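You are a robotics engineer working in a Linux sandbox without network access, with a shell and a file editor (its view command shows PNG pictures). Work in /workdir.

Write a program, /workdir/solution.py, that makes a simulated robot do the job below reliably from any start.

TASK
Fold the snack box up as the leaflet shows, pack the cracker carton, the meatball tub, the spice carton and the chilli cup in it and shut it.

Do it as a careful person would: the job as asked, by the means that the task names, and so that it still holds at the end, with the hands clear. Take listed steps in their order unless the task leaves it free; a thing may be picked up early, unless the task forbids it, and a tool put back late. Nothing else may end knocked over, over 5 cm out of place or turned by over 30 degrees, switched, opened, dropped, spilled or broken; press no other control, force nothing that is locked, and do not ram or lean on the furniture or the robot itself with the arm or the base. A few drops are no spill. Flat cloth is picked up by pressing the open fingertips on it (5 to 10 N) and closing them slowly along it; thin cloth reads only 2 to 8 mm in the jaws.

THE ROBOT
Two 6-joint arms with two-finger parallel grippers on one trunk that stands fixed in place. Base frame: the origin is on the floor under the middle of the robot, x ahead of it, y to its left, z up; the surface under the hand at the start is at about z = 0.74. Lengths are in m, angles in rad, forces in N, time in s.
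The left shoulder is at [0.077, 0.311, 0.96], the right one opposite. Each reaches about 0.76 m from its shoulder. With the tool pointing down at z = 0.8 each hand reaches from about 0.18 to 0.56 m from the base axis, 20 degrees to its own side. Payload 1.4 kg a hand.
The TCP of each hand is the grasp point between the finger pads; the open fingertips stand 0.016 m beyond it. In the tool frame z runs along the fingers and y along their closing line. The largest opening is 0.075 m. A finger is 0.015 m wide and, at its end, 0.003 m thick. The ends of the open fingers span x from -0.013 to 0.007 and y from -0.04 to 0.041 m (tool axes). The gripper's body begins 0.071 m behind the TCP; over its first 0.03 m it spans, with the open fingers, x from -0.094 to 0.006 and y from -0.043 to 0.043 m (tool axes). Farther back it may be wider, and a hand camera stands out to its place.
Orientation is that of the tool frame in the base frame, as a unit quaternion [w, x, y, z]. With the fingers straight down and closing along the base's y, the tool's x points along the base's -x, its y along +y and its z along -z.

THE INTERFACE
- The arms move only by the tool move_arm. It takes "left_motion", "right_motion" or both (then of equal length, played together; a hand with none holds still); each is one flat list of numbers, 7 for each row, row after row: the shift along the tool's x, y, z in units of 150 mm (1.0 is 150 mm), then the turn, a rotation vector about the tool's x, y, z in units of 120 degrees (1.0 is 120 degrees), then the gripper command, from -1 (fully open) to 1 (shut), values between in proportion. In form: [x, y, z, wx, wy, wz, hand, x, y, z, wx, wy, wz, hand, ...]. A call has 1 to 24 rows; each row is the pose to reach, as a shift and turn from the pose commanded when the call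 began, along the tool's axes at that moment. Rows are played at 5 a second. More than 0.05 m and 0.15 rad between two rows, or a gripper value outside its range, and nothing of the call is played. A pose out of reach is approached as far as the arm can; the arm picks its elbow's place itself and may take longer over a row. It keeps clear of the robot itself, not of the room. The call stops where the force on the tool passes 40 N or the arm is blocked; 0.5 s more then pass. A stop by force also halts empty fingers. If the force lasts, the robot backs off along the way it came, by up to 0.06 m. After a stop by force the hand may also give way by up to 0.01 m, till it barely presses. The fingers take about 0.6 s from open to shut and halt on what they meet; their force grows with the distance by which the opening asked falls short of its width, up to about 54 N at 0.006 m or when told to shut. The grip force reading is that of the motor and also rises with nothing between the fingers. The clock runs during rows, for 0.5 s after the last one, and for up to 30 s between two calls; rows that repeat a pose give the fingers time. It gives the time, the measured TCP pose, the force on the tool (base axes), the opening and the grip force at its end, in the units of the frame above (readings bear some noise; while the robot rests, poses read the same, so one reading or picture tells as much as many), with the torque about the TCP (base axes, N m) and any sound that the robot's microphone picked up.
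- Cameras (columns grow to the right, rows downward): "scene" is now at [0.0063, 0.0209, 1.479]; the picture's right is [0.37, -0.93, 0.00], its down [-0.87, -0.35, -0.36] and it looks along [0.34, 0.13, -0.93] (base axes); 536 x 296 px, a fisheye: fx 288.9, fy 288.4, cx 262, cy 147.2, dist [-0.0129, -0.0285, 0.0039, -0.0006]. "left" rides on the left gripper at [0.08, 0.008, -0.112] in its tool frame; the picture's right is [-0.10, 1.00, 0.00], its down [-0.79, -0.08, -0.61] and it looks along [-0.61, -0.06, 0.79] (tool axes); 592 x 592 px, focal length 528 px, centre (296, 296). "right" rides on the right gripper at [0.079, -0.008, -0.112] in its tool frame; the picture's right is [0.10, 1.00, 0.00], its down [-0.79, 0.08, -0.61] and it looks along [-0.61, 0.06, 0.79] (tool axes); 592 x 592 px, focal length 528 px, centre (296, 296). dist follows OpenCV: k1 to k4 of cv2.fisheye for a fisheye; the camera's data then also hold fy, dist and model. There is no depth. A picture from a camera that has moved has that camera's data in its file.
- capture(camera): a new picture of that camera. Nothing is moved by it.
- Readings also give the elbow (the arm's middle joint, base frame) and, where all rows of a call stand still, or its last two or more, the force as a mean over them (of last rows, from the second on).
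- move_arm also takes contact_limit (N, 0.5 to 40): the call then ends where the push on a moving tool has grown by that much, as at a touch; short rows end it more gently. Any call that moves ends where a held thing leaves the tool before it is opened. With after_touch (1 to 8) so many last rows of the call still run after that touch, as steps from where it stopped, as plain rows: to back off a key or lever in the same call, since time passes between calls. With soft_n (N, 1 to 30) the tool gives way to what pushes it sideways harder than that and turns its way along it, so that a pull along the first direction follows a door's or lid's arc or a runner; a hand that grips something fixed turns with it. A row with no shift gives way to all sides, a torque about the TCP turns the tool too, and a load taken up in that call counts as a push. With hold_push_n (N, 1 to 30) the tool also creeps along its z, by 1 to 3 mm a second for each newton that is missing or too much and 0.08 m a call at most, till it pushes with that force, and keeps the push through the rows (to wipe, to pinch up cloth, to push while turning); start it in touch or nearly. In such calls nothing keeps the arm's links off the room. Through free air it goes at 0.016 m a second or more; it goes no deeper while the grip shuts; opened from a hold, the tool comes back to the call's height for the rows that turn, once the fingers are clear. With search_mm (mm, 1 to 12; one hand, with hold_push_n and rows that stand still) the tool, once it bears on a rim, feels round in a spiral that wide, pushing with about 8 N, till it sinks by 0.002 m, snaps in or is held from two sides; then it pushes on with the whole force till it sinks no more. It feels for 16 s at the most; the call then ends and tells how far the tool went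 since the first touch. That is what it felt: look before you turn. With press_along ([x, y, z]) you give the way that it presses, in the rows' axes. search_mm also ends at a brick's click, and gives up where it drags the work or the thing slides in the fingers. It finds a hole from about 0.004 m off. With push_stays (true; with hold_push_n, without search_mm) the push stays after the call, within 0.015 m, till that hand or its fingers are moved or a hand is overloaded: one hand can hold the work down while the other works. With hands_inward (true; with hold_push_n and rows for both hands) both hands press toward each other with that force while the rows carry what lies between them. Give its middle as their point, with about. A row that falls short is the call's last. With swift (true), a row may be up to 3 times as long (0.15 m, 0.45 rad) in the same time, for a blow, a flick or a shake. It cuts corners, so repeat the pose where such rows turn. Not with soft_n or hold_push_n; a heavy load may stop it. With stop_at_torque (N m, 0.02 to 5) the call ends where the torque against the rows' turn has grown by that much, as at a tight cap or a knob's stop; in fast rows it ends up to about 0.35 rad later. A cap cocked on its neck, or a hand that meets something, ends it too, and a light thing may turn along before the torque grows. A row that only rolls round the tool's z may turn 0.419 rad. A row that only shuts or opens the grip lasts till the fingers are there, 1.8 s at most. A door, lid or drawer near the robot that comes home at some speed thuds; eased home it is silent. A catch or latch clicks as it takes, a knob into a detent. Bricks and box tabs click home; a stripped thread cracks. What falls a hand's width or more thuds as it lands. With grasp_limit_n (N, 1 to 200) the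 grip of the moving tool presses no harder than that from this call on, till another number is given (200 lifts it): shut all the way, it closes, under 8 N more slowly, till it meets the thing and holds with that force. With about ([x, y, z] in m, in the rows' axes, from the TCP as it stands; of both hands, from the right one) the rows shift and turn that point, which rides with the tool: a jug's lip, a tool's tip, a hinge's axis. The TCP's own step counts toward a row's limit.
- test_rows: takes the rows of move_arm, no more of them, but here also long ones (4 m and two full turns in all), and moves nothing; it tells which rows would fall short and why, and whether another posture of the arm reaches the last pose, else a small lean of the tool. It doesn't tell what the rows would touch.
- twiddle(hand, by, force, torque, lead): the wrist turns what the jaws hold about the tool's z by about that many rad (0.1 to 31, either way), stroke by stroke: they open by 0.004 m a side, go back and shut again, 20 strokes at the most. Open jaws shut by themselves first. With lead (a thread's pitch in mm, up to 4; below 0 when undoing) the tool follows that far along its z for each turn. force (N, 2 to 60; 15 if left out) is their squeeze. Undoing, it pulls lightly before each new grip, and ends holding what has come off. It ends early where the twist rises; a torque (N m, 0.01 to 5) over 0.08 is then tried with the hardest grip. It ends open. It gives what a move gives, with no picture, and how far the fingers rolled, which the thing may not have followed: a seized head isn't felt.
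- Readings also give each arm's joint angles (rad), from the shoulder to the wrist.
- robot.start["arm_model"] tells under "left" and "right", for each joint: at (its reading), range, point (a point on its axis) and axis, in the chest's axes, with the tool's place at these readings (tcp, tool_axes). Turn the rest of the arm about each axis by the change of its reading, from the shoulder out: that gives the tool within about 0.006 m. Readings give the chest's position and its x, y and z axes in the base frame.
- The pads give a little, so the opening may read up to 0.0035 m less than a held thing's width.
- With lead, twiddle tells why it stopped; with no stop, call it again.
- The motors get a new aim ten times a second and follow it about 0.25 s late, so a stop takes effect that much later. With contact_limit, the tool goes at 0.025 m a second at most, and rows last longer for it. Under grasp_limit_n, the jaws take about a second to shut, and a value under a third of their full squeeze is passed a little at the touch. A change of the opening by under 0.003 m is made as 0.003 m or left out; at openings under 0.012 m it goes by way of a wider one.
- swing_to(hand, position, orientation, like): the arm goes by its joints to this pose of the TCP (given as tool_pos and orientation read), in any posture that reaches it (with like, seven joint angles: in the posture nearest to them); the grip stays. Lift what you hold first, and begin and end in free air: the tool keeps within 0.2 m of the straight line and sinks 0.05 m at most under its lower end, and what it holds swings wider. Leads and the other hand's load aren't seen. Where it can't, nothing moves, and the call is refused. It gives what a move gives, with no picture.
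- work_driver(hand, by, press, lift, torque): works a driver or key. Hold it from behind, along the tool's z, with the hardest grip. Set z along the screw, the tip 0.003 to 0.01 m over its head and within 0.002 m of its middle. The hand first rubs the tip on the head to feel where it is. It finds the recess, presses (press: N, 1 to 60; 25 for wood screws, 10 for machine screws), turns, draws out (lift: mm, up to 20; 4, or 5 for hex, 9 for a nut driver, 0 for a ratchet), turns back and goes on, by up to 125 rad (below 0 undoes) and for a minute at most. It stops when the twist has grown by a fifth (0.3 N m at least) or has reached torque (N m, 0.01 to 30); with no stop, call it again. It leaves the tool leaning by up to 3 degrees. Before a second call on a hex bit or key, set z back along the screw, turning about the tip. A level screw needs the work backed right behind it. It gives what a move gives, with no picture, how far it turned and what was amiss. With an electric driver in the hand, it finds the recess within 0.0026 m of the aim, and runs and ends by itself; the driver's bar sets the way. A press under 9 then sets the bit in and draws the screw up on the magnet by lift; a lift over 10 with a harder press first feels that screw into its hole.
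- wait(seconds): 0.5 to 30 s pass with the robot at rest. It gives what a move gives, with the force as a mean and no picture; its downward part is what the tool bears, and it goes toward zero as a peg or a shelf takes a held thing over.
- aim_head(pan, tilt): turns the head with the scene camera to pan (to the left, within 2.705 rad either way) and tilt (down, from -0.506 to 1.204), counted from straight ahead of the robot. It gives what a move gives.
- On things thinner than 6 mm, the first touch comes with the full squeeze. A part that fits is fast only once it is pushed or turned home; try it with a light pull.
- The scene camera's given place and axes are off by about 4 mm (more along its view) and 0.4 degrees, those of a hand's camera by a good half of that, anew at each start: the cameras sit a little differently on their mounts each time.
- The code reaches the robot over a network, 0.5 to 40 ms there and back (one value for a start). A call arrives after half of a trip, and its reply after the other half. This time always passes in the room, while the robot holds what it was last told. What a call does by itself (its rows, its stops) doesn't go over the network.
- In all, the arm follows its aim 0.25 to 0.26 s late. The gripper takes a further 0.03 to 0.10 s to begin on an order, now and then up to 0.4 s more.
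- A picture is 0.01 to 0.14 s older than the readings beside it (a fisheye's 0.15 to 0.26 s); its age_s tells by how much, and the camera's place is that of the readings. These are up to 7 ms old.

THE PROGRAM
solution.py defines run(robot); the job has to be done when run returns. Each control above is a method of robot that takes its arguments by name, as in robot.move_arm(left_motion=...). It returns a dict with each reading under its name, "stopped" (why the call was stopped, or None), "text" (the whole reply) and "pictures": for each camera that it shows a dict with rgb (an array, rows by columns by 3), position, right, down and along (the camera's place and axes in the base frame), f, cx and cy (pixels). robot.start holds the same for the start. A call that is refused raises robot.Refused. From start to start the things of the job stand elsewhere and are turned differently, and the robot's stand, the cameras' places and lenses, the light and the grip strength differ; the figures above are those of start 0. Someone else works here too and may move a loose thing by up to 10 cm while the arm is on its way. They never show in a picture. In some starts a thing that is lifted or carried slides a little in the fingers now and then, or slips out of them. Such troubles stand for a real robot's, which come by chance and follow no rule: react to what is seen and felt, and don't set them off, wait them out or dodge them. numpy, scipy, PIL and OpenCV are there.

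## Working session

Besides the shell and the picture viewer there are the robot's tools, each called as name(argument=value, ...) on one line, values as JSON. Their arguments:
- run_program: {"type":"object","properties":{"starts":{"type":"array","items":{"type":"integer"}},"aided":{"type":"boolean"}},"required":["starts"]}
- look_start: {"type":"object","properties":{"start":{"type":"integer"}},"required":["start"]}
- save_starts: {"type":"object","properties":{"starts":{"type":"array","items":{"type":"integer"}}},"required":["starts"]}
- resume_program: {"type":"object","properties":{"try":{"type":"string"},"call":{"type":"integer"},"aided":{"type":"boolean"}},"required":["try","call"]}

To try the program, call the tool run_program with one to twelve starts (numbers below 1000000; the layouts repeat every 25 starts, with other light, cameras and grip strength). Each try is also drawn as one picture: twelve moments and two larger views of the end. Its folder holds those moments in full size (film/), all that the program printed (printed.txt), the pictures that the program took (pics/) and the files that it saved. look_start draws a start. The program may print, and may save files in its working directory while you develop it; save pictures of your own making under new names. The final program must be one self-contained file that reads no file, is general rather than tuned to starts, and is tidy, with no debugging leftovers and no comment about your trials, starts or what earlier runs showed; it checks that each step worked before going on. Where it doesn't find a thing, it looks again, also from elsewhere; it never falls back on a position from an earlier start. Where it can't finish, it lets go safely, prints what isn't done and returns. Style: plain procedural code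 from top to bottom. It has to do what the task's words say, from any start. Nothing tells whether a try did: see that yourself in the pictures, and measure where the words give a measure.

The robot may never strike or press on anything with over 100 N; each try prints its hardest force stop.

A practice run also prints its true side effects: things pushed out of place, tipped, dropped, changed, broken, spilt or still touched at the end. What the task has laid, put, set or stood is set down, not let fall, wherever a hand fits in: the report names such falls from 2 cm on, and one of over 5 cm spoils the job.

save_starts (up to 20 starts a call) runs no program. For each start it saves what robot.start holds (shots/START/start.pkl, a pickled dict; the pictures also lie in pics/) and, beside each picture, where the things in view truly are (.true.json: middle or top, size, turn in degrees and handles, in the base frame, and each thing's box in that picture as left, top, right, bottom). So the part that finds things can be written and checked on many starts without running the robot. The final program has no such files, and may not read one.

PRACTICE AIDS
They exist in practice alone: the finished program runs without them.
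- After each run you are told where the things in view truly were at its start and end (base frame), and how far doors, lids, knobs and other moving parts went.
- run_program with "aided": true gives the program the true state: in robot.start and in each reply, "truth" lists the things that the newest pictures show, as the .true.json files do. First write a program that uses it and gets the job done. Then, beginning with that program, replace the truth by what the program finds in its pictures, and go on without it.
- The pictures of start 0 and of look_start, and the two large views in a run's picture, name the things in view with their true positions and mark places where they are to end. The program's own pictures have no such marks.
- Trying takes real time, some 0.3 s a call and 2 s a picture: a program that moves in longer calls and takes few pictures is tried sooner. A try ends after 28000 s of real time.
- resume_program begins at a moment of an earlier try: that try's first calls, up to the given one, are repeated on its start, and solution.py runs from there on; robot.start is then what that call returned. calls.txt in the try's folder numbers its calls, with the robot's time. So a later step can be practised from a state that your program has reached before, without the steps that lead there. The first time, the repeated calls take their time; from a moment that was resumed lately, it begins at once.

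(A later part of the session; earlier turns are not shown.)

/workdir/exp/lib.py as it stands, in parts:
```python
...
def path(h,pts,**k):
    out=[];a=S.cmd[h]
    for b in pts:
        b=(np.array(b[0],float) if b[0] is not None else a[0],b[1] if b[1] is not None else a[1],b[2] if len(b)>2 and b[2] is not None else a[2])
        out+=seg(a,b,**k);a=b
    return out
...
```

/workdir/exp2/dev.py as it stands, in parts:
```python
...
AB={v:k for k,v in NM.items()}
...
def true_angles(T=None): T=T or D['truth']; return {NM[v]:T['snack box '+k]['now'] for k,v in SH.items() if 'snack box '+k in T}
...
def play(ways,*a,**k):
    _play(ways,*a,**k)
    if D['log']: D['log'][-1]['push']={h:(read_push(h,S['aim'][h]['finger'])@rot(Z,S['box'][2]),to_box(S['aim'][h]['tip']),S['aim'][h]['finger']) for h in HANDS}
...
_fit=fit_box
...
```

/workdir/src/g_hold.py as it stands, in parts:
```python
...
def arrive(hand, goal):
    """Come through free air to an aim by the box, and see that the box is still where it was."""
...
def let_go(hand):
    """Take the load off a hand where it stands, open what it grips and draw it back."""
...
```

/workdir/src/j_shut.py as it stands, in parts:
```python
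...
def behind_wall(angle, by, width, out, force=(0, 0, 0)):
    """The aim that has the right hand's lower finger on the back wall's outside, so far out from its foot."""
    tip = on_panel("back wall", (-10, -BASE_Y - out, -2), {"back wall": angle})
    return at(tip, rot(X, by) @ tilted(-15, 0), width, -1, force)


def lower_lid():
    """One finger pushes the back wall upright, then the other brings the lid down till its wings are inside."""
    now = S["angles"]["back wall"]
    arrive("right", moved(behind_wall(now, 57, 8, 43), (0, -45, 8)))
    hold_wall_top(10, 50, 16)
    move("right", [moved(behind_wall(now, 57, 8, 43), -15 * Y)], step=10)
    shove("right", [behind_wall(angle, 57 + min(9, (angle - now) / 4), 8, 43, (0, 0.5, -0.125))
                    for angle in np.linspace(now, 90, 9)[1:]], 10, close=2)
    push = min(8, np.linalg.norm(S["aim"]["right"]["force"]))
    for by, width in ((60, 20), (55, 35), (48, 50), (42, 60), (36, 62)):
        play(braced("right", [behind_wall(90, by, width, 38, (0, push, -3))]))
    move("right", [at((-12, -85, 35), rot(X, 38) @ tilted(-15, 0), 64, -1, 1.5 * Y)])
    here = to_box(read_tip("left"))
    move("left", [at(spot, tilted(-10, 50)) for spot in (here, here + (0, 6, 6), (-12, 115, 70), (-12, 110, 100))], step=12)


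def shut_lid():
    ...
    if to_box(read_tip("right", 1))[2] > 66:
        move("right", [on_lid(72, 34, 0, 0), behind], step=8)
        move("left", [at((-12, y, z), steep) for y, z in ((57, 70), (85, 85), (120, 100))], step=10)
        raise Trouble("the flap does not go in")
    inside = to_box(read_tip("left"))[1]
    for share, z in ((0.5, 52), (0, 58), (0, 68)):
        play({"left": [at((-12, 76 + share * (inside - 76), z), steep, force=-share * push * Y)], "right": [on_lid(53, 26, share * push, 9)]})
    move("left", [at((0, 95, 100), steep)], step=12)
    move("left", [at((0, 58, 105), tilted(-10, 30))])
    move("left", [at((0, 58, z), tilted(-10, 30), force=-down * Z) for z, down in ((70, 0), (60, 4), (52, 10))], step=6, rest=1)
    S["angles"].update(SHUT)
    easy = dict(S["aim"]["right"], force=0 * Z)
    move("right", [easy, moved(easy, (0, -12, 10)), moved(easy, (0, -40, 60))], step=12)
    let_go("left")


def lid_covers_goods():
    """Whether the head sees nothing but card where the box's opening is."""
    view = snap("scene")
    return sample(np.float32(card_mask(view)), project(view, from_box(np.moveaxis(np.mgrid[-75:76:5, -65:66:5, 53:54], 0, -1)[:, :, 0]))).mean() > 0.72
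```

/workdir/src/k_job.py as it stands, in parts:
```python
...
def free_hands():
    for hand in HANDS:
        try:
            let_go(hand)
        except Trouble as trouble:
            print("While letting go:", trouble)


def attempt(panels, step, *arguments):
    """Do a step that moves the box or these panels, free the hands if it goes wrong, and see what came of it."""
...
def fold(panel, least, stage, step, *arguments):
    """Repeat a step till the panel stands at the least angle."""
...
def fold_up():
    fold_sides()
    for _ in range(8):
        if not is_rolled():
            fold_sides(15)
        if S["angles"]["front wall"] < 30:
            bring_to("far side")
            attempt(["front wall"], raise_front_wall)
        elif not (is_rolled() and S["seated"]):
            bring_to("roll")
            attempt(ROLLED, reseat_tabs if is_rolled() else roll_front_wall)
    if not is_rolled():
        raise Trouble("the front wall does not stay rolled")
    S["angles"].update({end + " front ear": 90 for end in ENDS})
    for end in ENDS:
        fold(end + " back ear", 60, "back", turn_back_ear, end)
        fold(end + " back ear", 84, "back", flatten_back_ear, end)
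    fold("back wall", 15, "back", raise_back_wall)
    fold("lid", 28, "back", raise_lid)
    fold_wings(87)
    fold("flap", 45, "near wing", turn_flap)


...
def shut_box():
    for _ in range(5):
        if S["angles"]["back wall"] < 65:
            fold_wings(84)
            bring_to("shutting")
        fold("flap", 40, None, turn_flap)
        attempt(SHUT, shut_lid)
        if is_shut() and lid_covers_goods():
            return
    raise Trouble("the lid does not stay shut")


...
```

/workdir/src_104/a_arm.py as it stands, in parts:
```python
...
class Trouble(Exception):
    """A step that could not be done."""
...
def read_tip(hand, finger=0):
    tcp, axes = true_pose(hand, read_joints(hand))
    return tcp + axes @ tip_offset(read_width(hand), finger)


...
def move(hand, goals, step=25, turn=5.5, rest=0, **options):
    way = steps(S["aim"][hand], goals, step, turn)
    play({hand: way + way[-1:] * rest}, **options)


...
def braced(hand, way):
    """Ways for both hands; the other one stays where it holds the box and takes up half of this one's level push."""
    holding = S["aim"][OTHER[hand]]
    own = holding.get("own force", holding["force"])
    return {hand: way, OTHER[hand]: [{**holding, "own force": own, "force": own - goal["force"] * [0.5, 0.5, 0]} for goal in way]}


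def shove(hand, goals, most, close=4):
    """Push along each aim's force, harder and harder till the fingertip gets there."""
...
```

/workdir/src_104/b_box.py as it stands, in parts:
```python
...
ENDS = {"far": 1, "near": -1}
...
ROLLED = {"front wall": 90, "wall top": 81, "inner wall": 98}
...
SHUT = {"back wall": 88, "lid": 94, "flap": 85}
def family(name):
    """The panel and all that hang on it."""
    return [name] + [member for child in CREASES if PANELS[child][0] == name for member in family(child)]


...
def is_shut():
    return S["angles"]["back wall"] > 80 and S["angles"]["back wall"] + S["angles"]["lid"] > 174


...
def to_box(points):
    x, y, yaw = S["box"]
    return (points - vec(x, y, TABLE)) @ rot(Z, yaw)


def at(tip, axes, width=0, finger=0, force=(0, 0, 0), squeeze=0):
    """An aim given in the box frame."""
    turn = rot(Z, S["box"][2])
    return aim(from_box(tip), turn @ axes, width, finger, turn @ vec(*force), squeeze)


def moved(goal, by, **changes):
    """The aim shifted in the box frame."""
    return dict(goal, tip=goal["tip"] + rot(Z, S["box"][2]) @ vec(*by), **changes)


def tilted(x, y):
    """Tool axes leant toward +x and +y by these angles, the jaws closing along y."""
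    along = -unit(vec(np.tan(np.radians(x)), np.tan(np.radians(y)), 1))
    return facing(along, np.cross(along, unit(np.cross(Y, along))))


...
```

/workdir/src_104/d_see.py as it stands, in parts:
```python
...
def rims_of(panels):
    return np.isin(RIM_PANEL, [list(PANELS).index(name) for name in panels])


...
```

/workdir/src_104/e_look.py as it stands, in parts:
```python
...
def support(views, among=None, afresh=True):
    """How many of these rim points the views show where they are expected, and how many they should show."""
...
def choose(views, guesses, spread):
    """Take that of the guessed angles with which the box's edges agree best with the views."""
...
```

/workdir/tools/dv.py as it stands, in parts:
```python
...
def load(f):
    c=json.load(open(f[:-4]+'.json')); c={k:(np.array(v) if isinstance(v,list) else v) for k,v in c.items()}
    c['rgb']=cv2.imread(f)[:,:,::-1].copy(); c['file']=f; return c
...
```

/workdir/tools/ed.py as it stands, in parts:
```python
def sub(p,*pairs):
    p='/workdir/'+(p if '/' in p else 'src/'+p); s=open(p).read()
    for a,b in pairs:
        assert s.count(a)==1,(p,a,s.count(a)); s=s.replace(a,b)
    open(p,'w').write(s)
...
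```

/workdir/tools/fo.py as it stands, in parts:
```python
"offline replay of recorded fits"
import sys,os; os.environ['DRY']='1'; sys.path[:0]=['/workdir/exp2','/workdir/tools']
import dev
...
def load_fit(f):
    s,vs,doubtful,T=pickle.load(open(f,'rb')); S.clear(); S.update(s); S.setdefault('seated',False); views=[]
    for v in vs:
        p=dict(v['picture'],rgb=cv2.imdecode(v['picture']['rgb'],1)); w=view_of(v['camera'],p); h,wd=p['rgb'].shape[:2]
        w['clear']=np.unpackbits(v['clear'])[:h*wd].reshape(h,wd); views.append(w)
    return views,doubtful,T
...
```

```bash
cd /workdir && cat src/i_pack.py; grep -E "sight" runs/108_start31/log.txt | grep "in box" | tail -4; grep -E "sight" runs/108_start48/log.txt | grep "in box" | tail -4; grep -E "sight" runs/106_start15/log.txt | grep "in box" | tail -4
```

```text
# ------------------------------------------------------------------ seeing the goods

# name: length, width, height, the colour that it is printed with and its place in the box
GOODS = {"cracker carton": (66, 44, 24, (165, 50, 55), (-40, -33)), "meatball tub": (56, 56, 26, (55, 55, 55), (36, -37)),
         "spice carton": (52, 36, 22, (45, 125, 85), (40, 26)), "chilli cup": (44, 44, 24, (195, 95, 70), (-38, 29))}
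CREAM = (200, 196, 185)


def is_round(name):
    return GOODS[name][0] == GOODS[name][1]


def likeness(name, yaw, step, blur):
    """A picture of a good's top on a dark ground, the part of it that is to be compared, and the top alone."""
    length, width, _, ink, _ = GOODS[name]
    half = int((np.hypot(length, width * (not is_round(name))) / 2 + 6) / step)
    grid = step * (np.moveaxis(np.mgrid[:4 * half + 2, :4 * half + 2, :1], 0, -1)[:, :, 0] / 2 - half - 0.25) @ rot(Z, yaw)
    u, v = 2 * abs(grid[..., 0]) / length, 2 * grid[..., 1] / width
    if is_round(name):
        beyond, writing = (np.hypot(u, v) - 1) * width / 2, np.hypot(u, v) < 0.64
        inked = np.select([abs(np.hypot(u, v) - 0.815) < 0.04, np.hypot(u, v) < 0.5], [1, 0.22])
    else:
        beyond, writing = np.maximum((u - 1) * length, (abs(v) - 1) * width) / 2, (u < 0.55) & (abs(v - 0.32) < 0.25)
        inked = np.select([writing, (u < 0.9) & (abs(v - 0.32) < 0.42), (u < 0.7) & (abs(v + 0.5) < 0.13)], [0.5, 0, 0.7], 1)
    colours = np.where(beyond[..., None] < 0, CREAM + inked[..., None] * (vec(*ink) - CREAM), 70)
    return [cv2.resize(np.float32(image), None, fx=0.5, fy=0.5, interpolation=cv2.INTER_AREA)
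            for image in (cv2.GaussianBlur(colours, (0, 0), 2 * blur / step), (beyond < 2 * blur) & ~writing, beyond < -blur)]


def match_good(view, name, middle, reach, floor, yaws):
    """The place (x, y, yaw) within reach of the middle at which the view looks most like a good on this floor, and how much."""
    top = vec(*middle[:2], TABLE + floor + GOODS[name][2])
    blur = max(1.15, 0.9 * np.linalg.norm(top - camera_pose(view)[0]) / view["lens"]["f"])
    step, results = 2 if view["camera"] == "scene" else 0.8, []
    count = int((reach + 46) / step)
    pixels = project(view, top + step * np.moveaxis(np.mgrid[-count:count + 1, -count:count + 1, :1], 0, -1)[:, :, 0])
    image, clear = cv2.GaussianBlur(sample(view["rgb"], pixels) + 3, (0, 0), 1 / step), np.float32(sample(view["clear"], pixels))

    def pattern(rgb):
        return rgb[..., 2] / cv2.GaussianBlur(rgb[..., 1] + rgb[..., 2], (0, 0), 4 * blur / step) - 0.5

    def mean(plane, weights):
        return cv2.matchTemplate(plane, weights / weights.sum(), cv2.TM_CCORR)

    seen = pattern(image)
    for yaw in yaws[:1] if is_round(name) else yaws:
        colours, compared, alone = likeness(name, yaw, step, blur)
        wanted = pattern(colours) - np.average(pattern(colours), weights=compared)
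        spreads = (mean(seen**2, compared) - mean(seen, compared)**2 + 3e-4) * np.average(wanted**2, weights=compared)
        score = cv2.matchTemplate(seen, wanted * compared, cv2.TM_CCORR) / compared.sum() / np.sqrt(spreads)
        tint = np.log([mean(image[..., i], alone) / np.average(colours[..., i], weights=alone) for i in range(3)])
        score -= np.maximum(0, np.ptp(tint, axis=0) - 0.15) + 2 * np.maximum(0, 0.85 - mean(clear, alone))
        cell = vec(*np.unravel_index(score.argmax(), score.shape))
        results.append((score.max(), *top[:2] + step * (cell + len(alone) // 2 - count), yaw))
    return vec(*max(results)[1:]), max(results)[0]


def floor_at(place):
    if (abs(to_box(vec(*place[:2], TABLE))[:2]) < (BASE_X, BASE_Y)).all():
        return CARD
    return BOARD_TOP * (cv2.pointPolygonTest(S["board"], tuple(place[:2]), False) > 0)


def sight(view, name, near, reach, least=0.57):
    """The place of a good in a hand's view, or None where it is not within reach of this place."""
    place = match_good(view, name, near, reach, floor_at(near), range(0, 360, 10))[0]
    place, score = match_good(view, name, place, 12, floor_at(place), place[2] + np.arange(-7.5, 8, 1.5))
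    return place if score > least else None


def find_goods():
    """See from the head roughly where the board and the goods are."""
    park()
    view = snap("scene")
    S["board"] = find_board(view)
    S["things"]["board"] = board_points(35)
    for name in GOODS:
        if not is_packed(name):
            S["goods"][name] = match_good(view, name, (500, 80), 400, BOARD_TOP, range(0, 360, 10))[0]


def places_to_search(name):
    yield S["goods"][name]
    find_goods()
    yield S["goods"][name]
    yield S["box"]
    yield from (S["board"] + S["board"].mean(0)) / 2
    yield from np.linspace(S["box"][:2], S["board"].mean(0), 4)[1:3]


def locate(name):
    """Measure with the left hand's camera where a good is."""
    for near in places_to_search(name):
        here = read_joints("left")
        goals = outlooks("left", [vec(*near[:2], TABLE + 30)], 12, (190, 300), 0.8)
        for goal in sorted(goals, key=lambda goal: np.linalg.norm(joints_for("left", goal) - here))[:2]:
            view = snap_from("left", goal)
            place = view and sight(view, name, near, 100)
            if place is not None:
                S["goods"][name] = place
                return
        S["goods"][name] = vec(*S["board"].mean(0), 0)
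    raise Trouble("the " + name + " is nowhere to be seen")


def good_points(name):
    """Points round a good's sides, in the base frame."""
    (length, width, height, _, _), place = GOODS[name], S["goods"][name]
    outline = CIRCLE if is_round(name) else np.clip(1.5 * np.vstack([CIRCLE, CIRCLE @ rot(Z, 15)]), -1, 1)
    outline = (outline * vec(length, width, 0) / 2) @ rot(Z, place[2]).T + vec(*place[:2], TABLE + floor_at(place))
    return np.vstack([outline + level * height * Z for level in (0.4, 1)])


def is_packed(name):
    """Whether the good stands in the box, clear of where the wings and the flap go in."""
    points = to_box(good_points(name))[:, :2] if name in S["goods"] else np.inf
    return bool(np.all((points > vec(-81, -76)) & (points < vec(81, 60))))


# ------------------------------------------------------------------ packing

GRIP_HEIGHT = 9  # of the fingertips over a good's foot


def round_good(place, toward, by, width):
    """The aim that has the jaws round a good; the gripper leans toward a bearing with its camera underneath."""
    axes = lean(toward, by, -90)
    return aim(vec(*place[:2], TABLE + floor_at(place) + GRIP_HEIGHT + max(0, by - 30) / 2) + 4 * axes[:, 2] * [1, 1, 0], axes, width)


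def carrying(pick, put):
    """The way from over the place where a good stands to over its place in the box."""
    inward = (shoulder("left") - pick["tip"]) * [1, 1, 0]
    lifted = moved(pick, 45 * Z)
    return [lifted, dict(lifted, tip=lifted["tip"] + unit(inward) * max(0, np.linalg.norm(inward) - 470)), moved(put, 68 * Z)]


def plan_transfer(name):
    """The aims that pick the good up and put it down with the same lean, and its width between the jaws."""
    (length, width, _, _, slot), place, plans = GOODS[name], S["goods"][name], []
    target, things = from_box([*slot, 0]), [S["things"]["leaflet"], board_points(BOARD_TOP + 3)]
    things += [good_points(other) for other in GOODS if other != name]

    def margin(goal, room):
        return min(0, spare("left", goal) - 0.14, (room(joints_for("left", goal)) - 3) / 100)

    for span, turns in [(width, range(0, 360, 15))] if is_round(name) else [(width, (0, 180)), (length, (90, 270))]:
        wide, narrow = (room_around("left", min(OPEN, span + extra), things) for extra in (18, 8))
        for by in range(15, 50, 3):
            picks = [(margin(goal, wide) - abs(wrap(place[2] + turn - bearing(shoulder("left") - goal["tip"]))) / 2e4, turn, goal)
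                     for turn in turns for goal in [round_good(place, place[2] + turn, by, span)]]
            puts = [(margin(goal, narrow) - abs(toward - 90) / 2e3 * (not is_round(name)) - abs(toward - 105) / 2e4, toward, goal)
                    for toward in range(90, 136 if is_round(name) else 103, 3) for goal in [round_good(target, S["box"][2] + toward, by, span)]]
            (first, turn, pick), (second, toward, put) = (max(options, key=lambda option: option[0]) for options in (picks, puts))
            way = min(margin(goal, wide) for goal in steps(moved(pick, 45 * Z), carrying(pick, put), 60, 20))
            plans.append((first + second + way - by / 2e3 - 0.02 * (span > 60), pick, put, vec(*target[:2], S["box"][2] + toward - turn)))
    return max(plans, key=lambda plan: plan[0])[1:]


def set_down(goal):
    """Lower the held good to this aim and let go of it."""
    move("left", [moved(goal, 12 * Z)], step=12, persist=0)
    move("left", [moved(goal, -1.5 * Z, force=-0.7 * Z)], step=4, rest=1, persist=0)
    opened = dict(goal, tip=read_tip("left"), width=min(OPEN, goal["width"] + 8), squeeze=0)
    move("left", [opened], rest=2)
    move("left", [moved(opened, 20 * Z), moved(opened, 68 * Z)], step=14)


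def transfer(name):
    """Take a good from where it was seen to its place in the box."""
    pick, put, packed = plan_transfer(name)
    span, place, closing = pick["width"], S["goods"][name], pick["axes"][:, 1]
    set_jaws("left", min(OPEN, span + 18))
    swing("left", moved(backed(pick, 50), 12 * Z, width=min(OPEN, span + 18)), rest=3)
    seen = sight(snap("left"), name, place, 20, 0.4)
    if seen is None or np.linalg.norm((seen - place) * [1, 1, not is_round(name)]) > 10:
        raise Trouble("the " + name + " is not where it was")
    pick["tip"] += closing * (closing[:2] @ (seen - place)[:2])
    move("left", [moved(pick, z * Z, width=min(OPEN, span + 18)) for z in (30, 0)], step=10, rest=1)
    pick, put = (dict(goal, squeeze=span) for goal in (pick, put))
    move("left", [pick], rest=9, grasp_limit_n=7.5)
    if not -5 < read_width("left") - span < 3:
        raise Trouble("the jaws did not close on the " + name)
    move("left", carrying(pick, put), step=20, rest=2, persist=0)
    if read_width("left") < span - 6:
        raise Trouble("the " + name + " slipped out")
    if not box_in_place():
        move("left", carrying(pick, put)[1::-1], step=20, persist=0)
        set_down(pick)
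        raise Trouble("the box is not where it was")
    set_down(put)
    S["goods"][name] = packed
830 sight cra 0.88 z3 t0 err [-0.5 -2.6  0.3] in box [-44.7 -31.2]
832 sight mea 0.86 z3 t0 err [ 2.1 -0.5  0. ] in box [ 37.6 -36.3]
834 sight spi 0.86 z3 t0 err [ 1.8 -1.8  1.3] in box [37.7 28.5]
836 sight chi 0.86 z3 t0 err [ 1.3 -1.6  0. ] in box [-38.7  30.6]
816 sight cra 0.88 z3 t0 err [-0.1 -1.7 -0.7] in box [-42.3 -32. ]
818 sight mea 0.84 z3 t0 err [ 1.2 -1.   0. ] in box [ 36.9 -35.5]
820 sight spi 0.87 z3 t0 err [ 2.4 -1.7  0.8] in box [40.1 26.8]
822 sight chi 0.84 z3 t0 err [-0.3 -3.1  0. ] in box [-39.7  27.5]
813 sight cra 0.88 z3 t0 err [ 0.3 -2.   0.2] in box [-40.  -33.8]
815 sight mea 0.83 z3 t0 err [ 2.  -0.2 -0. ] in box [ 37.8 -33.9]
817 sight spi 0.86 z3 t0 err [ 3.  -0.9  0.2] in box [40.9 28.4]
819 sight chi 0.82 z3 t0 err [-0.4 -2.8 -0. ] in box [-39.7  27.5]
```

```bash
cd /workdir && cat > tmp/q1.py <<'EOF'
import sys,pickle,glob,os; os.environ['DRY']='1'; sys.path[:0]=['/workdir/exp2']
from dev import *
for d in sorted(glob.glob('/workdir/runs/10[2-8]_*')):
    if not os.path.exists(d+'/log.pkl'): continue
    L=[e for e in pickle.load(open(d+'/log.pkl','rb')) if 'shut_lid' in e['where'] and 'hands' in e and 'snack box' in e['truth']]
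    for i,e in enumerate(L):
        A=true_angles(e['truth']); w=e['where'].split('>')[-1]
        if w.startswith('lower_lid') and L[i-1]['where'].split('>')[-1].startswith('shove'):
            print('\n'+d[-11:],e['n'],'z0 %.0f L0 %.0f'%(L[i-1]['hands']['right'][2][2],A['lid']),'y',[round(x['hands']['right'][2][1]) for x in L[i:i+6]],end=' ')
        if w.startswith('shut_lid') and e['moved']==['left'] and 'push' in e and e['push']['left'][0][2]<-6:
            print('press',e['hands']['left'][0].round(),'L%.0f LF%.0f'%(A['lid'],A['flap']),'r z',[round(x['hands']['right'][1][2]) for x in L[i-9:i-1]],'L',[round(true_angles(x['truth'])['lid']) for x in L[i-9:i-1]],end=' ')
EOF
python3 tmp/q1.py
```

```text
/102_start0 959 z0 40 L0 42 y [-92, -88, -84, -82, -81, -83] press [-11.  70.  45.] L95 LF85 r z [73, 72, 70, 66, 59, 57, 56, 48] L [72, 68, 70, 74, 80, 86, 87, 95] 
102_start15 952 z0 42 L0 43 y [-91, -94, -87, -86, -87, -82] press [-2. 77. 52.] L95 LF-79 r z [74, 73, 70, 69, 69, 69, 68, 58] L [72, 68, 70, 70, 70, 70, 73, 86] 
102_start23 950 z0 46 L0 60 y [-87, 10, -341, -166, -166, -50] 
102_start23 1134 z0 44 L0 62 y [-89, -92, -90, -90, -90, -82] press [-0. 74. 54.] L95 LF-140 r z [75, 72, 71, 69, 68, 59, 57, 54] L [60, 64, 64, 66, 66, 80, 83, 86] 
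102_start23 1238 z0 43 L0 40 y [-92, -100, -107, -117, -121, -123] 
/102_start8 958 z0 42 L0 46 y [-91, -92, -92, -97, -101, -96] press [ 2. 95. 48.] L93 LF-84 r z [74, 73, 71, 69, 68, 62, 61, 56] L [58, 59, 60, 61, 62, 71, 75, 82] 
/104_start1 893 z0 43 L0 40 y [-92, -101, -87, -83, -85, -82] press [-9. 69. 45.] L95 LF85 r z [72, 67, 64, 62, 60, 58, 57, 50] L [69, 75, 77, 79, 81, 87, 87, 95] press [-6. 69. 46.] L92 LF88 r z [62, 51, 51, 50, 50, 50, 50, 50] L [95, 94, 92, 92, 92, 92, 92, 92] press [-7. 69. 46.] L92 LF88 r z [62, 52, 51, 50, 50, 50, 50, 50] L [95, 94, 92, 92, 92, 92, 92, 92] press [-8. 69. 46.] L92 LF88 r z [62, 52, 51, 50, 50, 50, 50, 50] L [95, 95, 92, 92, 92, 92, 92, 92] press [-7. 69. 46.] L92 LF88 r z [60, 52, 51, 50, 50, 50, 50, 50] L [95, 94, 92, 92, 92, 92, 92, 92] 
106_start15 843 z0 41 L0 40 y [-93, -97, -83, -83, -83, -83] press [-1. 60. 58.] L90 LF88 r z [71, 63, 58, 59, 56, 55, 55, 55] L [73, 80, 83, 83, 86, 86, 87, 87] 
106_start18 1019 z0 40 L0 37 y [-90, -92, -86, -85, -86, -80] press [-8. 68. 46.] L95 LF85 r z [70, 66, 63, 63, 61, 59, 57, 50] L [70, 73, 76, 77, 79, 85, 87, 95] 
/106_start5 851 z0 44 L0 44 y [-88, -90, -87, -85, -84, -82] press [-7. 71. 45.] L95 LF85 r z [71, 64, 60, 60, 58, 56, 50, 50] L [72, 79, 82, 82, 85, 89, 95, 95] 
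/106_start8 846 z0 45 L0 52 y [-88, -87, -86, -83, -83, -83] press [-7. 72. 43.] L95 LF85 r z [70, 66, 58, 58, 55, 55, 49, 49] L [70, 73, 82, 82, 88, 88, 95, 95] 
108_start28 974 z0 42 L0 44 y [-88, -85, -82, -81, -80, -82] press [-8. 68. 44.] L95 LF85 r z [71, 64, 60, 59, 58, 56, 49, 49] L [74, 79, 82, 82, 84, 88, 95, 95] 
108_start31 859 z0 39 L0 38 y [-93, -103, -116, -124, -129, -130] 
108_start31 941 z0 40 L0 38 y [-94, -104, -116, -127, -131, -133] 
108_start31 1042 z0 38 L0 40 y [-92, -102, -85, -92, -81, -81] 
108_start31 1244 z0 39 L0 48 y [-92, -101, -112, -83, -80, -79] 
108_start31 1302 z0 44 L0 52 y [-93, -101, -83, -82, -81, -83] press [-4. 61. 63.] L84 LF117 r z [69, 61, 59, 57, 57, 57, 57, 57] L [76, 84, 85, 84, 84, 84, 84, 84] 
108_start34 862 z0 38 L0 40 y [-95, -106, -118, -126, -130, -132] 
108_start34 912 z0 43 L0 50 y [-89, -88, -85, -83, -85, -83] press [-7. 71. 46.] L95 LF85 r z [71, 65, 61, 60, 58, 57, 56, 49] L [69, 75, 79, 80, 83, 87, 88, 95] 
108_start48 844 z0 42 L0 44 y [-90, -89, -84, -83, -83, -83] press [-5. 67. 46.] L95 LF85 r z [74, 69, 63, 60, 59, 57, 55, 49] L [67, 71, 77, 80, 82, 87, 88, 95] 
```

```bash
cd /workdir && grep -n ">>" runs/108_start36/log.txt | cut -c1-200 | head -3; cat > tmp/e1.py <<'EOF'
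import sys; sys.path.insert(0,'/workdir/tools')
from ed import *
sub('j_shut.py',('''    shove("right", [behind_wall(angle, 57 + min(9, (angle - now) / 4), 8, 43, (0, 0.5, -0.125))
                    for angle in np.linspace(now, 90, 9)[1:]], 10, close=2)
    push = min(8, np.linalg.norm(S["aim"]["right"]["force"]))
    for by, width in ((60, 20), (55, 35), (48, 50), (42, 60), (36, 62)):
        play(braced("right", [behind_wall(90, by, width, 38, (0, push, -3))]))
''','''    shove("right", [behind_wall(angle, 57 + min(9, (angle - now) / 4), 8, 43, (0, 0.5, np.interp(angle, (55, 80), (-0.125, 0.07))))
                    for angle in np.linspace(now, 90, 9)[1:]], 10, close=2)
    push = min(8, np.linalg.norm(S["aim"]["right"]["force"]))
    for by, width, out, up in ((66, 22, 43, 1.2), (64, 38, 41, 0), (55, 46, 39, -2), (48, 54, 38, -3), (42, 60, 38, -3), (36, 62, 38, -3)):
        play(braced("right", [behind_wall(90, by, width, out, (0, push, up))]))
    if to_box(read_tip("right", -1))[1] < -103:
        raise Trouble("the lid does not come down")
'''),('''    move("left", [at((0, 58, 105), tilted(-10, 30))])
    move("left", [at((0, 58, z), tilted(-10, 30), force=-down * Z) for z, down in ((70, 0), (60, 4), (52, 10))], step=6, rest=1)
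    S["angles"].update(SHUT)
    easy = dict(S["aim"]["right"], force=0 * Z)
    move("right", [easy, moved(easy, (0, -12, 10)), moved(easy, (0, -40, 60))], step=12)
    let_go("left")
''','''    move("left", [over_flap(105)])
    move("left", [over_flap(70), over_flap(60, 4)], step=6)
    S["angles"].update(SHUT)
    easy = dict(S["aim"]["right"], force=0 * Z)
    move("right", [easy, moved(easy, (0, -12, 10)), moved(easy, (0, -40, 60))], step=12)
    press_home()


def over_flap(z, down=0):
    return at((0, 56, z), tilted(-10, 30), force=-down * Z)


def press_home():
    """Press on the lid's front till it is down; easing off in between frees a flap that stands on the goods."""
    for _ in range(3):
        move("left", [over_flap(52, 10)], step=6, rest=1)
        S["home"] = to_box(read_tip("left"))[2] < 53
        if S["home"]:
            break
        move("left", [over_flap(80), over_flap(70), over_flap(60, 4)], step=6)
    let_go("left")


def press_lid():
    arrive("left", over_flap(115))
    move("left", [over_flap(85), over_flap(60, 4)], step=8)
    S["angles"].update(SHUT)
    press_home()
'''))
sub('k_job.py',('''        fold("flap", 40, None, turn_flap)
        attempt(SHUT, shut_lid)
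        if is_shut() and lid_covers_goods():
''','''        fold("flap", 40, None, turn_flap)
        S["home"] = False
        attempt(SHUT, press_lid if is_shut() else shut_lid)
        if S["home"] and is_shut() and lid_covers_goods():
'''),('''    for hand in HANDS:
        try:
            let_go(hand)''','''    """Let go with both hands, last with the one that holds the box down."""
    for hand in sorted(HANDS, key=lambda hand: -S["aim"][hand]["force"][2]):
        try:
            let_go(hand)'''),
('''    S["angles"].update({end + " front ear": 90 for end in ENDS})
''','''    S["angles"].update({end + panel: 90 for end in ENDS for panel in (" side", " front ear")})
'''))
sub('b_box.py',('> 174','> 170'))
sub('i_pack.py',('(-40, -33))','(-40, -37))'),('(36, -37))','(36, -41))'),('(40, 26))','(40, 21))'),('(-38, 29))','(-38, 25))'),('vec(81, 60)','vec(81, 57)'))
EOF
python3 tmp/e1.py; cat > tmp/q3.py <<'EOF'
"offline: variants of the fit on recorded 3-view fits"
import sys; sys.path.insert(0,'/workdir/tools')
from fo import *
g=vars(dev)
if len(sys.argv)>2: exec(open(sys.argv[2]).read(),g)
out={}
for f in sorted(glob.glob('/workdir/runs/10[68]_*/fit*.pkl')):
    s,vs,doubtful,T=pickle.load(open(f,'rb'))
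    if len(vs)!=3 or not any(k in ' '.join(doubtful) for k in('wing','flap','back ear','lid')): continue
    views,doubtful,T=load_fit(f); A=true_angles(T); ok=dev._fit(views,doubtful)
    out[f[14:-4]]=(ok,list(doubtful),{AB[n]:round(S['angles'][n]-A[n]) for n in A if n not in ROLLED},support(views),[support(views,rims_of(family(n))&RIM_CUT,False) for n in doubtful])
pickle.dump(out,open(sys.argv[1],'wb'))
EOF
cat > tmp/v1.py <<'EOF'
def agreement(views):
    (found, expected), (cut_found, cut_expected) = support(views), support(views, RIM_CUT, False)
    return (found + 2 * cut_found - 0.45 * (expected + 2 * cut_expected)) / 3
def scan(views, name, spread):
    now, reach = S["angles"][name], min(4 * spread, 24 if name in ("back wall", "lid") else 200)
    angles = np.unique(np.clip(now + np.arange(-reach, reach + 1, {"back wall": 8, "lid": 2}.get(name, 4)), -90 if name == "flap" else -10, 116))
    if name == "back wall":
        choose(views, [{name: angle, "lid": S["angles"]["lid"] + now - angle + by} for angle in angles for by in range(-21, 22, 3)], spread)
    else:
        choose(views, [{name: angle} for angle in angles], spread)
EOF
export OMP_NUM_THREADS=1 OPENBLAS_NUM_THREADS=1; (python3 tmp/q3.py tmp/o0.pkl &) ; time python3 tmp/q3.py tmp/o1.pkl tmp/v1.py
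```

```text
5:  >> 48 bring_to:50>shift_box:188>slide:125>catch_ear:113 stopped in row 4 (right hand): the force on the tool passed its limit at 40 N (the readings are from after the
21:  >> 418 roll_front_wall:164>seat_tabs:192 heard: click, click
real	5m8.765s
user	5m5.241s
sys	0m0.422s
```

```bash
cd /workdir && ls tmp | head -80 && cat tmp/q3.py && cat tmp/v1.py && wc -l src/*
```

```text
__pycache__
a.png
b.png
bl.py
blk.py
cal.pkl
cal4.pkl
d1.txt
d2.txt
dry
e1.py
err4.pkl
fs2.py
full.py
g1.py
g2.py
g3.py
g4.py
g5.py
g6.py
g7.py
g8.py
goods.pkl
guard.pkl
lay0.pkl
lay0.png
lay1.pkl
lay1.png
lay10.pkl
lay11.pkl
lay12.pkl
lay13.pkl
lay14.pkl
lay15.pkl
lay16.pkl
lay17.pkl
lay18.pkl
lay19.pkl
lay2.pkl
lay20.pkl
lay21.pkl
lay22.pkl
lay23.pkl
lay24.pkl
lay3.pkl
lay4.pkl
lay5.pkl
lay6.pkl
lay7.pkl
lay8.pkl
lay9.pkl
m1.py
m2.py
o0.pkl
o1.pkl
o1.txt
o2.txt
p1.py
p10.py
p2.py
p3.py
p4.py
p5.py
p6.py
p7.py
p8.py
p9.py
q1.py
q2.py
q3.py
sol.py
sol_107.py
stub.py
t1.py
t2.py
t3.py
t4.py
t5.py
t6.py
v1.py
"offline: variants of the fit on recorded 3-view fits"
import sys; sys.path.insert(0,'/workdir/tools')
from fo import *
g=vars(dev)
if len(sys.argv)>2: exec(open(sys.argv[2]).read(),g)
out={}
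for f in sorted(glob.glob('/workdir/runs/10[68]_*/fit*.pkl')):
    s,vs,doubtful,T=pickle.load(open(f,'rb'))
    if len(vs)!=3 or not any(k in ' '.join(doubtful) for k in('wing','flap','back ear','lid')): continue
    views,doubtful,T=load_fit(f); A=true_angles(T); ok=dev._fit(views,doubtful)
    out[f[14:-4]]=(ok,list(doubtful),{AB[n]:round(S['angles'][n]-A[n]) for n in A if n not in ROLLED},support(views),[support(views,rims_of(family(n))&RIM_CUT,False) for n in doubtful])
pickle.dump(out,open(sys.argv[1],'wb'))
def agreement(views):
    (found, expected), (cut_found, cut_expected) = support(views), support(views, RIM_CUT, False)
    return (found + 2 * cut_found - 0.45 * (expected + 2 * cut_expected)) / 3
def scan(views, name, spread):
    now, reach = S["angles"][name], min(4 * spread, 24 if name in ("back wall", "lid") else 200)
    angles = np.unique(np.clip(now + np.arange(-reach, reach + 1, {"back wall": 8, "lid": 2}.get(name, 4)), -90 if name == "flap" else -10, 116))
    if name == "back wall":
        choose(views, [{name: angle, "lid": S["angles"]["lid"] + now - angle + by} for angle in angles for by in range(-21, 22, 3)], spread)
    else:
        choose(views, [{name: angle} for angle in angles], spread)
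  375 src/a_arm.py
  130 src/b_box.py
  110 src/c_route.py
  268 src/d_see.py
  222 src/e_look.py
   71 src/f_survey.py
  188 src/g_hold.py
  252 src/h_fold.py
  194 src/i_pack.py
   89 src/j_shut.py
  177 src/k_job.py
 2076 total
```

```bash
cd /workdir && cat src/e_look.py
```

```text
# ------------------------------------------------------------------ looking

USUAL_ERRORS = vec(*[0] * 7, 0.0005, 0.002, 0.009, 0.009, 0, *[0] * 12)
ERROR_SPREAD = vec(*[0.02] * 3, *[0.05] * 3, 1e-6, 0.002, 0.003, 0.012, 0.015, 0.01, *[12] * 3, *[0.012] * 3, *[2.5] * 3, *[0.004] * 3)
PARKED = {"left": aim([250, 500, 980], lean(225, 15, -90), OPEN), "right": aim([200, -600, 980], lean(115, 15, -90), OPEN)}


def park():
    for hand in HANDS:
        if np.linalg.norm(S["aim"][hand]["tip"] - PARKED[hand]["tip"]) > 5:
            swing(hand, PARKED[hand])


def outlooks(hand, targets, count, far, steep=0.64):
    """Aims in free air from which the hand's camera sees one of the targets steeply from above."""
    chance, room, goals = np.random.default_rng(S.setdefault("looks", 0)), room_around(hand, OPEN), []
    offset, turn = S["mount"][hand]
    S["looks"] += 1
    for _ in range(4000):
        axes = lean(*chance.uniform([0, 0, 0], [360, 50, 360]))
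        sight = axes @ turn @ unit(vec(0, -0.2, 1))
        goal = aim(chance.choice(targets) - chance.uniform(*far) * sight + axes @ (FINGER_END * Z - offset), axes, OPEN)
        if sight[2] < -steep and spare(hand, goal) > 0.2 and room(joints_for(hand, goal)) > 35:
            goals.append(goal)
            if len(goals) == count:
                break
    return goals


def telling_views(hand, goals, knobs, count, haste):
    """Those of the aims whose pictures together tell most about the knobs, in a short round."""
    news, q, known, chosen = [], joints_for(hand, S["aim"][hand]), np.eye(len(knobs)), []
    for goal in goals:
        view = {"camera": hand, "lens": S["lens"][hand], "q": joints_for(hand, goal), "nudge": np.zeros(6)}
        view["clear"] = clear_of_arms(view, (int(2 * view["lens"]["cy"]), int(2 * view["lens"]["cx"])))
        slopes = slopes_of(misfit_of(view, *card_edges(view)[:4]), knobs + own_knobs(view, LEEWAY))[1] / 3
        shared, own = slopes[:-6], slopes[-6:]
        news.append((shared @ shared.T - shared @ own.T @ np.linalg.solve(own @ own.T + np.eye(6), own @ shared.T), view["q"], goal))
    for _ in range(min(count, len(news))):
        gains = [np.linalg.slogdet(known + told)[1] - haste * np.linalg.norm(place - q) for told, place, _ in news]
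        chosen.append(news.pop(np.argmax(gains)))
        known = known + chosen[-1][0]
    while chosen:
        _, q, goal = chosen.pop(np.argmin([np.linalg.norm(place - q) for _, place, _ in chosen]))
        yield goal


def snap_from(hand, goal):
    """A view from this aim, or None where the arm doesn't get there."""
    if read_width(hand) < OPEN - 3:
        set_jaws(hand, OPEN)
    try:
        swing(hand, goal, rest=3)
    except Trouble:
        return None
    return snap(hand)


def support(views, among=None, afresh=True):
    """How many of these rim points the views show where they are expected, and how many they should show."""
    for view in views * afresh:
        match_card(view, 3)
    rims, found = (np.concatenate(part) for part in zip(*[view["support"] for view in views]))
    found = found if among is None else found[among[rims]]
    return int(found.sum()), len(found)


def register(view):
    """Find by how much the camera of this view is off, the box's place being known. Tells whether that worked."""
    seeming, (place, axes) = search_box(view, S["box"][2] + np.arange(-8, 9, 2), 60)[0], camera_pose(view)
    turn = rot(Z, S["box"][2] - seeming[2])
    moved = turn @ (place - [*seeming[:2], 0]) + [*S["box"][:2], 0]
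    view["nudge"][:] = *((moved - place) @ axes), *unspin(axes.T @ turn @ axes)
    adjust([view], [], (20, 14, 8, 5, 3), leeway=(15, 0.05))
    found, expected = support([view])
    return found > max(40, 0.7 * expected)


def calibrate(hand, count):
    """Learn where the hand truly is, and how its joints drag, from views of the flat blank."""
    errors, views, drags = S["errors"][hand], [], []
    knobs = [(errors, i, USUAL_ERRORS[i], ERROR_SPREAD[i]) for i in range(24)]
    for _ in range(3):
        for goal in telling_views(hand, outlooks(hand, card_points(), 70, (200, 330)), knobs, count - len(views), 0):
            view = snap_from(hand, goal)
            if view and register(view):
                views.append(view)
                drags.append((joints_at(hand, *S["sent"][hand]) - view["q"]) * S["sense"][hand])
                adjust(views, knobs, (4,))
        if len(views) >= 0.8 * count:
            adjust(views, knobs, (3, 2))
            S["lag"][hand] = np.clip(np.median(drags, axis=0), 0, 3 * USUAL_LAG)
            return views
    raise Trouble("the " + hand + " hand's camera does not show the blank well enough")


def agreement(views):
    found, expected = support(views)
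    return found - 0.5 * expected


def place_knobs():
    return [(S["box"], i, S["box"][i], spread) for i, spread in enumerate((15, 15, 8))]


def doubt(name, doubtful):
    if is_locked(name):
        return 0.3
    return 40 if name in doubtful else 1 if abs(S["angles"][name]) < 3 else 4


def angle_knobs(doubtful):
    return [(S["angles"], name, S["angles"][name], doubt(name, doubtful)) for name in CREASES]


def steady(doubtful):
    """The panels that can be trusted to stand as they are thought to."""
    loose = [*doubtful, "back wall"] if S["angles"]["back wall"] > 5 else doubtful
    return [name for name in PANELS if not any(name in family(other) for other in loose) or is_locked(name)]


def place_box(view, folds, others=()):
    """Find the box in the scene picture; it is folded in one of these ways or, less likely, in one of the others."""
    was, covering, results = S["box"], [], []
    for S["angles"] in others:
        covering.append((search_box(view, was[2] + np.arange(-42, 43, 6), 200)[1], S["angles"]))
    for angles in [*folds, *[angles for _, angles in sorted(covering, key=lambda pair: -pair[0])[:4]]]:
        S["box"], S["angles"] = was, dict(angles)
        S["box"] = search_box(view, was[2] + np.arange(-45, 46, 3), 200)[0]
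        view["nudge"][:] = 0
        adjust([view], place_knobs(), (16, 8, 4), steady(["back wall"] * bool(others)))
        if others:
            adjust([view], [(S["angles"], name, S["angles"][name], 8) for name in SHUT], (20, 12, 6), family("back wall"))
        results.append((agreement([view]) + 5 * (len(results) < len(folds)), S["box"], S["angles"]))
    _, S["box"], S["angles"] = max(results, key=lambda result: result[0])


def remember(view):
    """Keep in mind which of the box's edges the scene picture shows."""
    match_card(view, 3)
    rims, found = view["support"]
    S["seen"] = view["nudge"], np.isin(np.arange(len(RIM)), rims[found])


def find_box(folds, others=()):
    park()
    view = snap("scene")
    place_box(view, folds, others)
    remember(view)
    return view


def choose(views, guesses, spread):
    """Take that of the guessed angles with which the box's edges agree best with the views."""
    usual, worth = dict(S["angles"]), []
    for guess in guesses:
        S["angles"].update(guess)
        worth.append(agreement(views) - 2 * (sum(guess[name] - usual[name] for name in guess) / spread)**2)
    S["angles"].update(guesses[np.argmax(worth)])


def scan(views, name, spread):
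    """Try the angles round the supposed one; with the back wall's, also the slopes of the lid."""
    now, reach = S["angles"][name], min(4 * spread, 24 if name in ("back wall", "lid") else 200)
    angles = np.unique(np.clip(now + np.arange(-reach, reach + 1, {"back wall": 8, "lid": 2}.get(name, 4)), -90 if name == "flap" else -10, 165))
    if name == "back wall":
        choose(views, [{name: angle, "lid": S["angles"]["lid"] + now - angle + by} for angle in angles for by in range(-21, 22, 3)], spread)
    else:
        choose(views, [{name: angle} for angle in angles], spread)


def fit_box(views, doubtful):
    """Fit the box's place and angles to the views. Tells whether they bear the result out."""
    adjust(views, place_knobs(), (20, 12, 6), steady(doubtful))
    for name in CREASES:
        found, expected = support(views, rims_of(family(name) if name in ("front wall", "lid") else [name]))
        if name in ROLLED:
            if name == "front wall" and not S["seated"] and (set(ROLLED) & set(doubtful) or found < 0.6 * (expected - 4)):
                loose = [(wall, 0) for wall in range(0, 64, 4)] + [(wall, curl) for wall in (45, 52) for curl in range(6, 124, 6)]
                choose(views, [ROLLED] + [{"front wall": wall, **curled(curl)} for wall, curl in loose], 150)
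        elif name in doubtful:
            scan(views, name, 40)
        elif found < 0.7 * (expected - 4) and not is_locked(name):
            scan(views, name, 6)
    adjust(views, place_knobs() + angle_knobs(doubtful), (8, 6, 4, 3))
    seen = [support(views)] + [support(views, rims_of(family(name)) & RIM_CUT, False) for name in set(doubtful) - set(steady(doubtful))]
    return all(found > max(8, 0.6 * expected) for found, expected in seen[:1 if is_shut() else None])


def measure(views, doubtful, hands):
    """Add views from these hands, one after the other, till they tell how the box stands."""
    targets = [from_box(on_panel(name, [*np.mean(PANELS[name][3], axis=0), 1])) for name in ["base", *doubtful]]
    for hand in hands:
        swaying = [{"lid": S["angles"]["lid"] + by} for by in (-15, 15) if "lid" not in steady(doubtful)]
        S["things"]["lid"] = np.vstack([card_points(changes) for changes in [{}, *swaying]])
        goals = outlooks(hand, targets, 24, (230, 380))
        more = [snap_from(hand, goal) for goal in telling_views(hand, goals, place_knobs() + angle_knobs(doubtful), 2, 0.7)]
        views += [view for view in more if view]
        park()
        del S["things"]["lid"]
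        if any(more) and fit_box(views, doubtful):
            return
    raise Trouble("the pictures do not show how the box stands")


def lid_folds():
    """The box as it is thought to be, but with back wall and lid in all the ways in which they may stand."""
    return [{**S["angles"], "back wall": wall, "lid": lid} for wall in (0, 25, 48, 70, 87) for lid in (0, 20, 40, 57, 72, 94)
            if lid < 60 or wall > 60]


def look(doubtful=(), before=None):
    """Measure where the box stands and how it is folded; before holds the angles that it had before the last step."""
    folds = [S["angles"]] + [before] * bool(doubtful)
    if is_rolled() and "inner wall" in doubtful:
        folds.append({**S["angles"], "front wall": 50, **curled(100)})
    view = find_box(folds, lid_folds() * ("lid" not in steady(doubtful)))
    if S["calibrated"]:
        measure([view], doubtful, ("right", "left", "right", "left"))
        remember(view)
```

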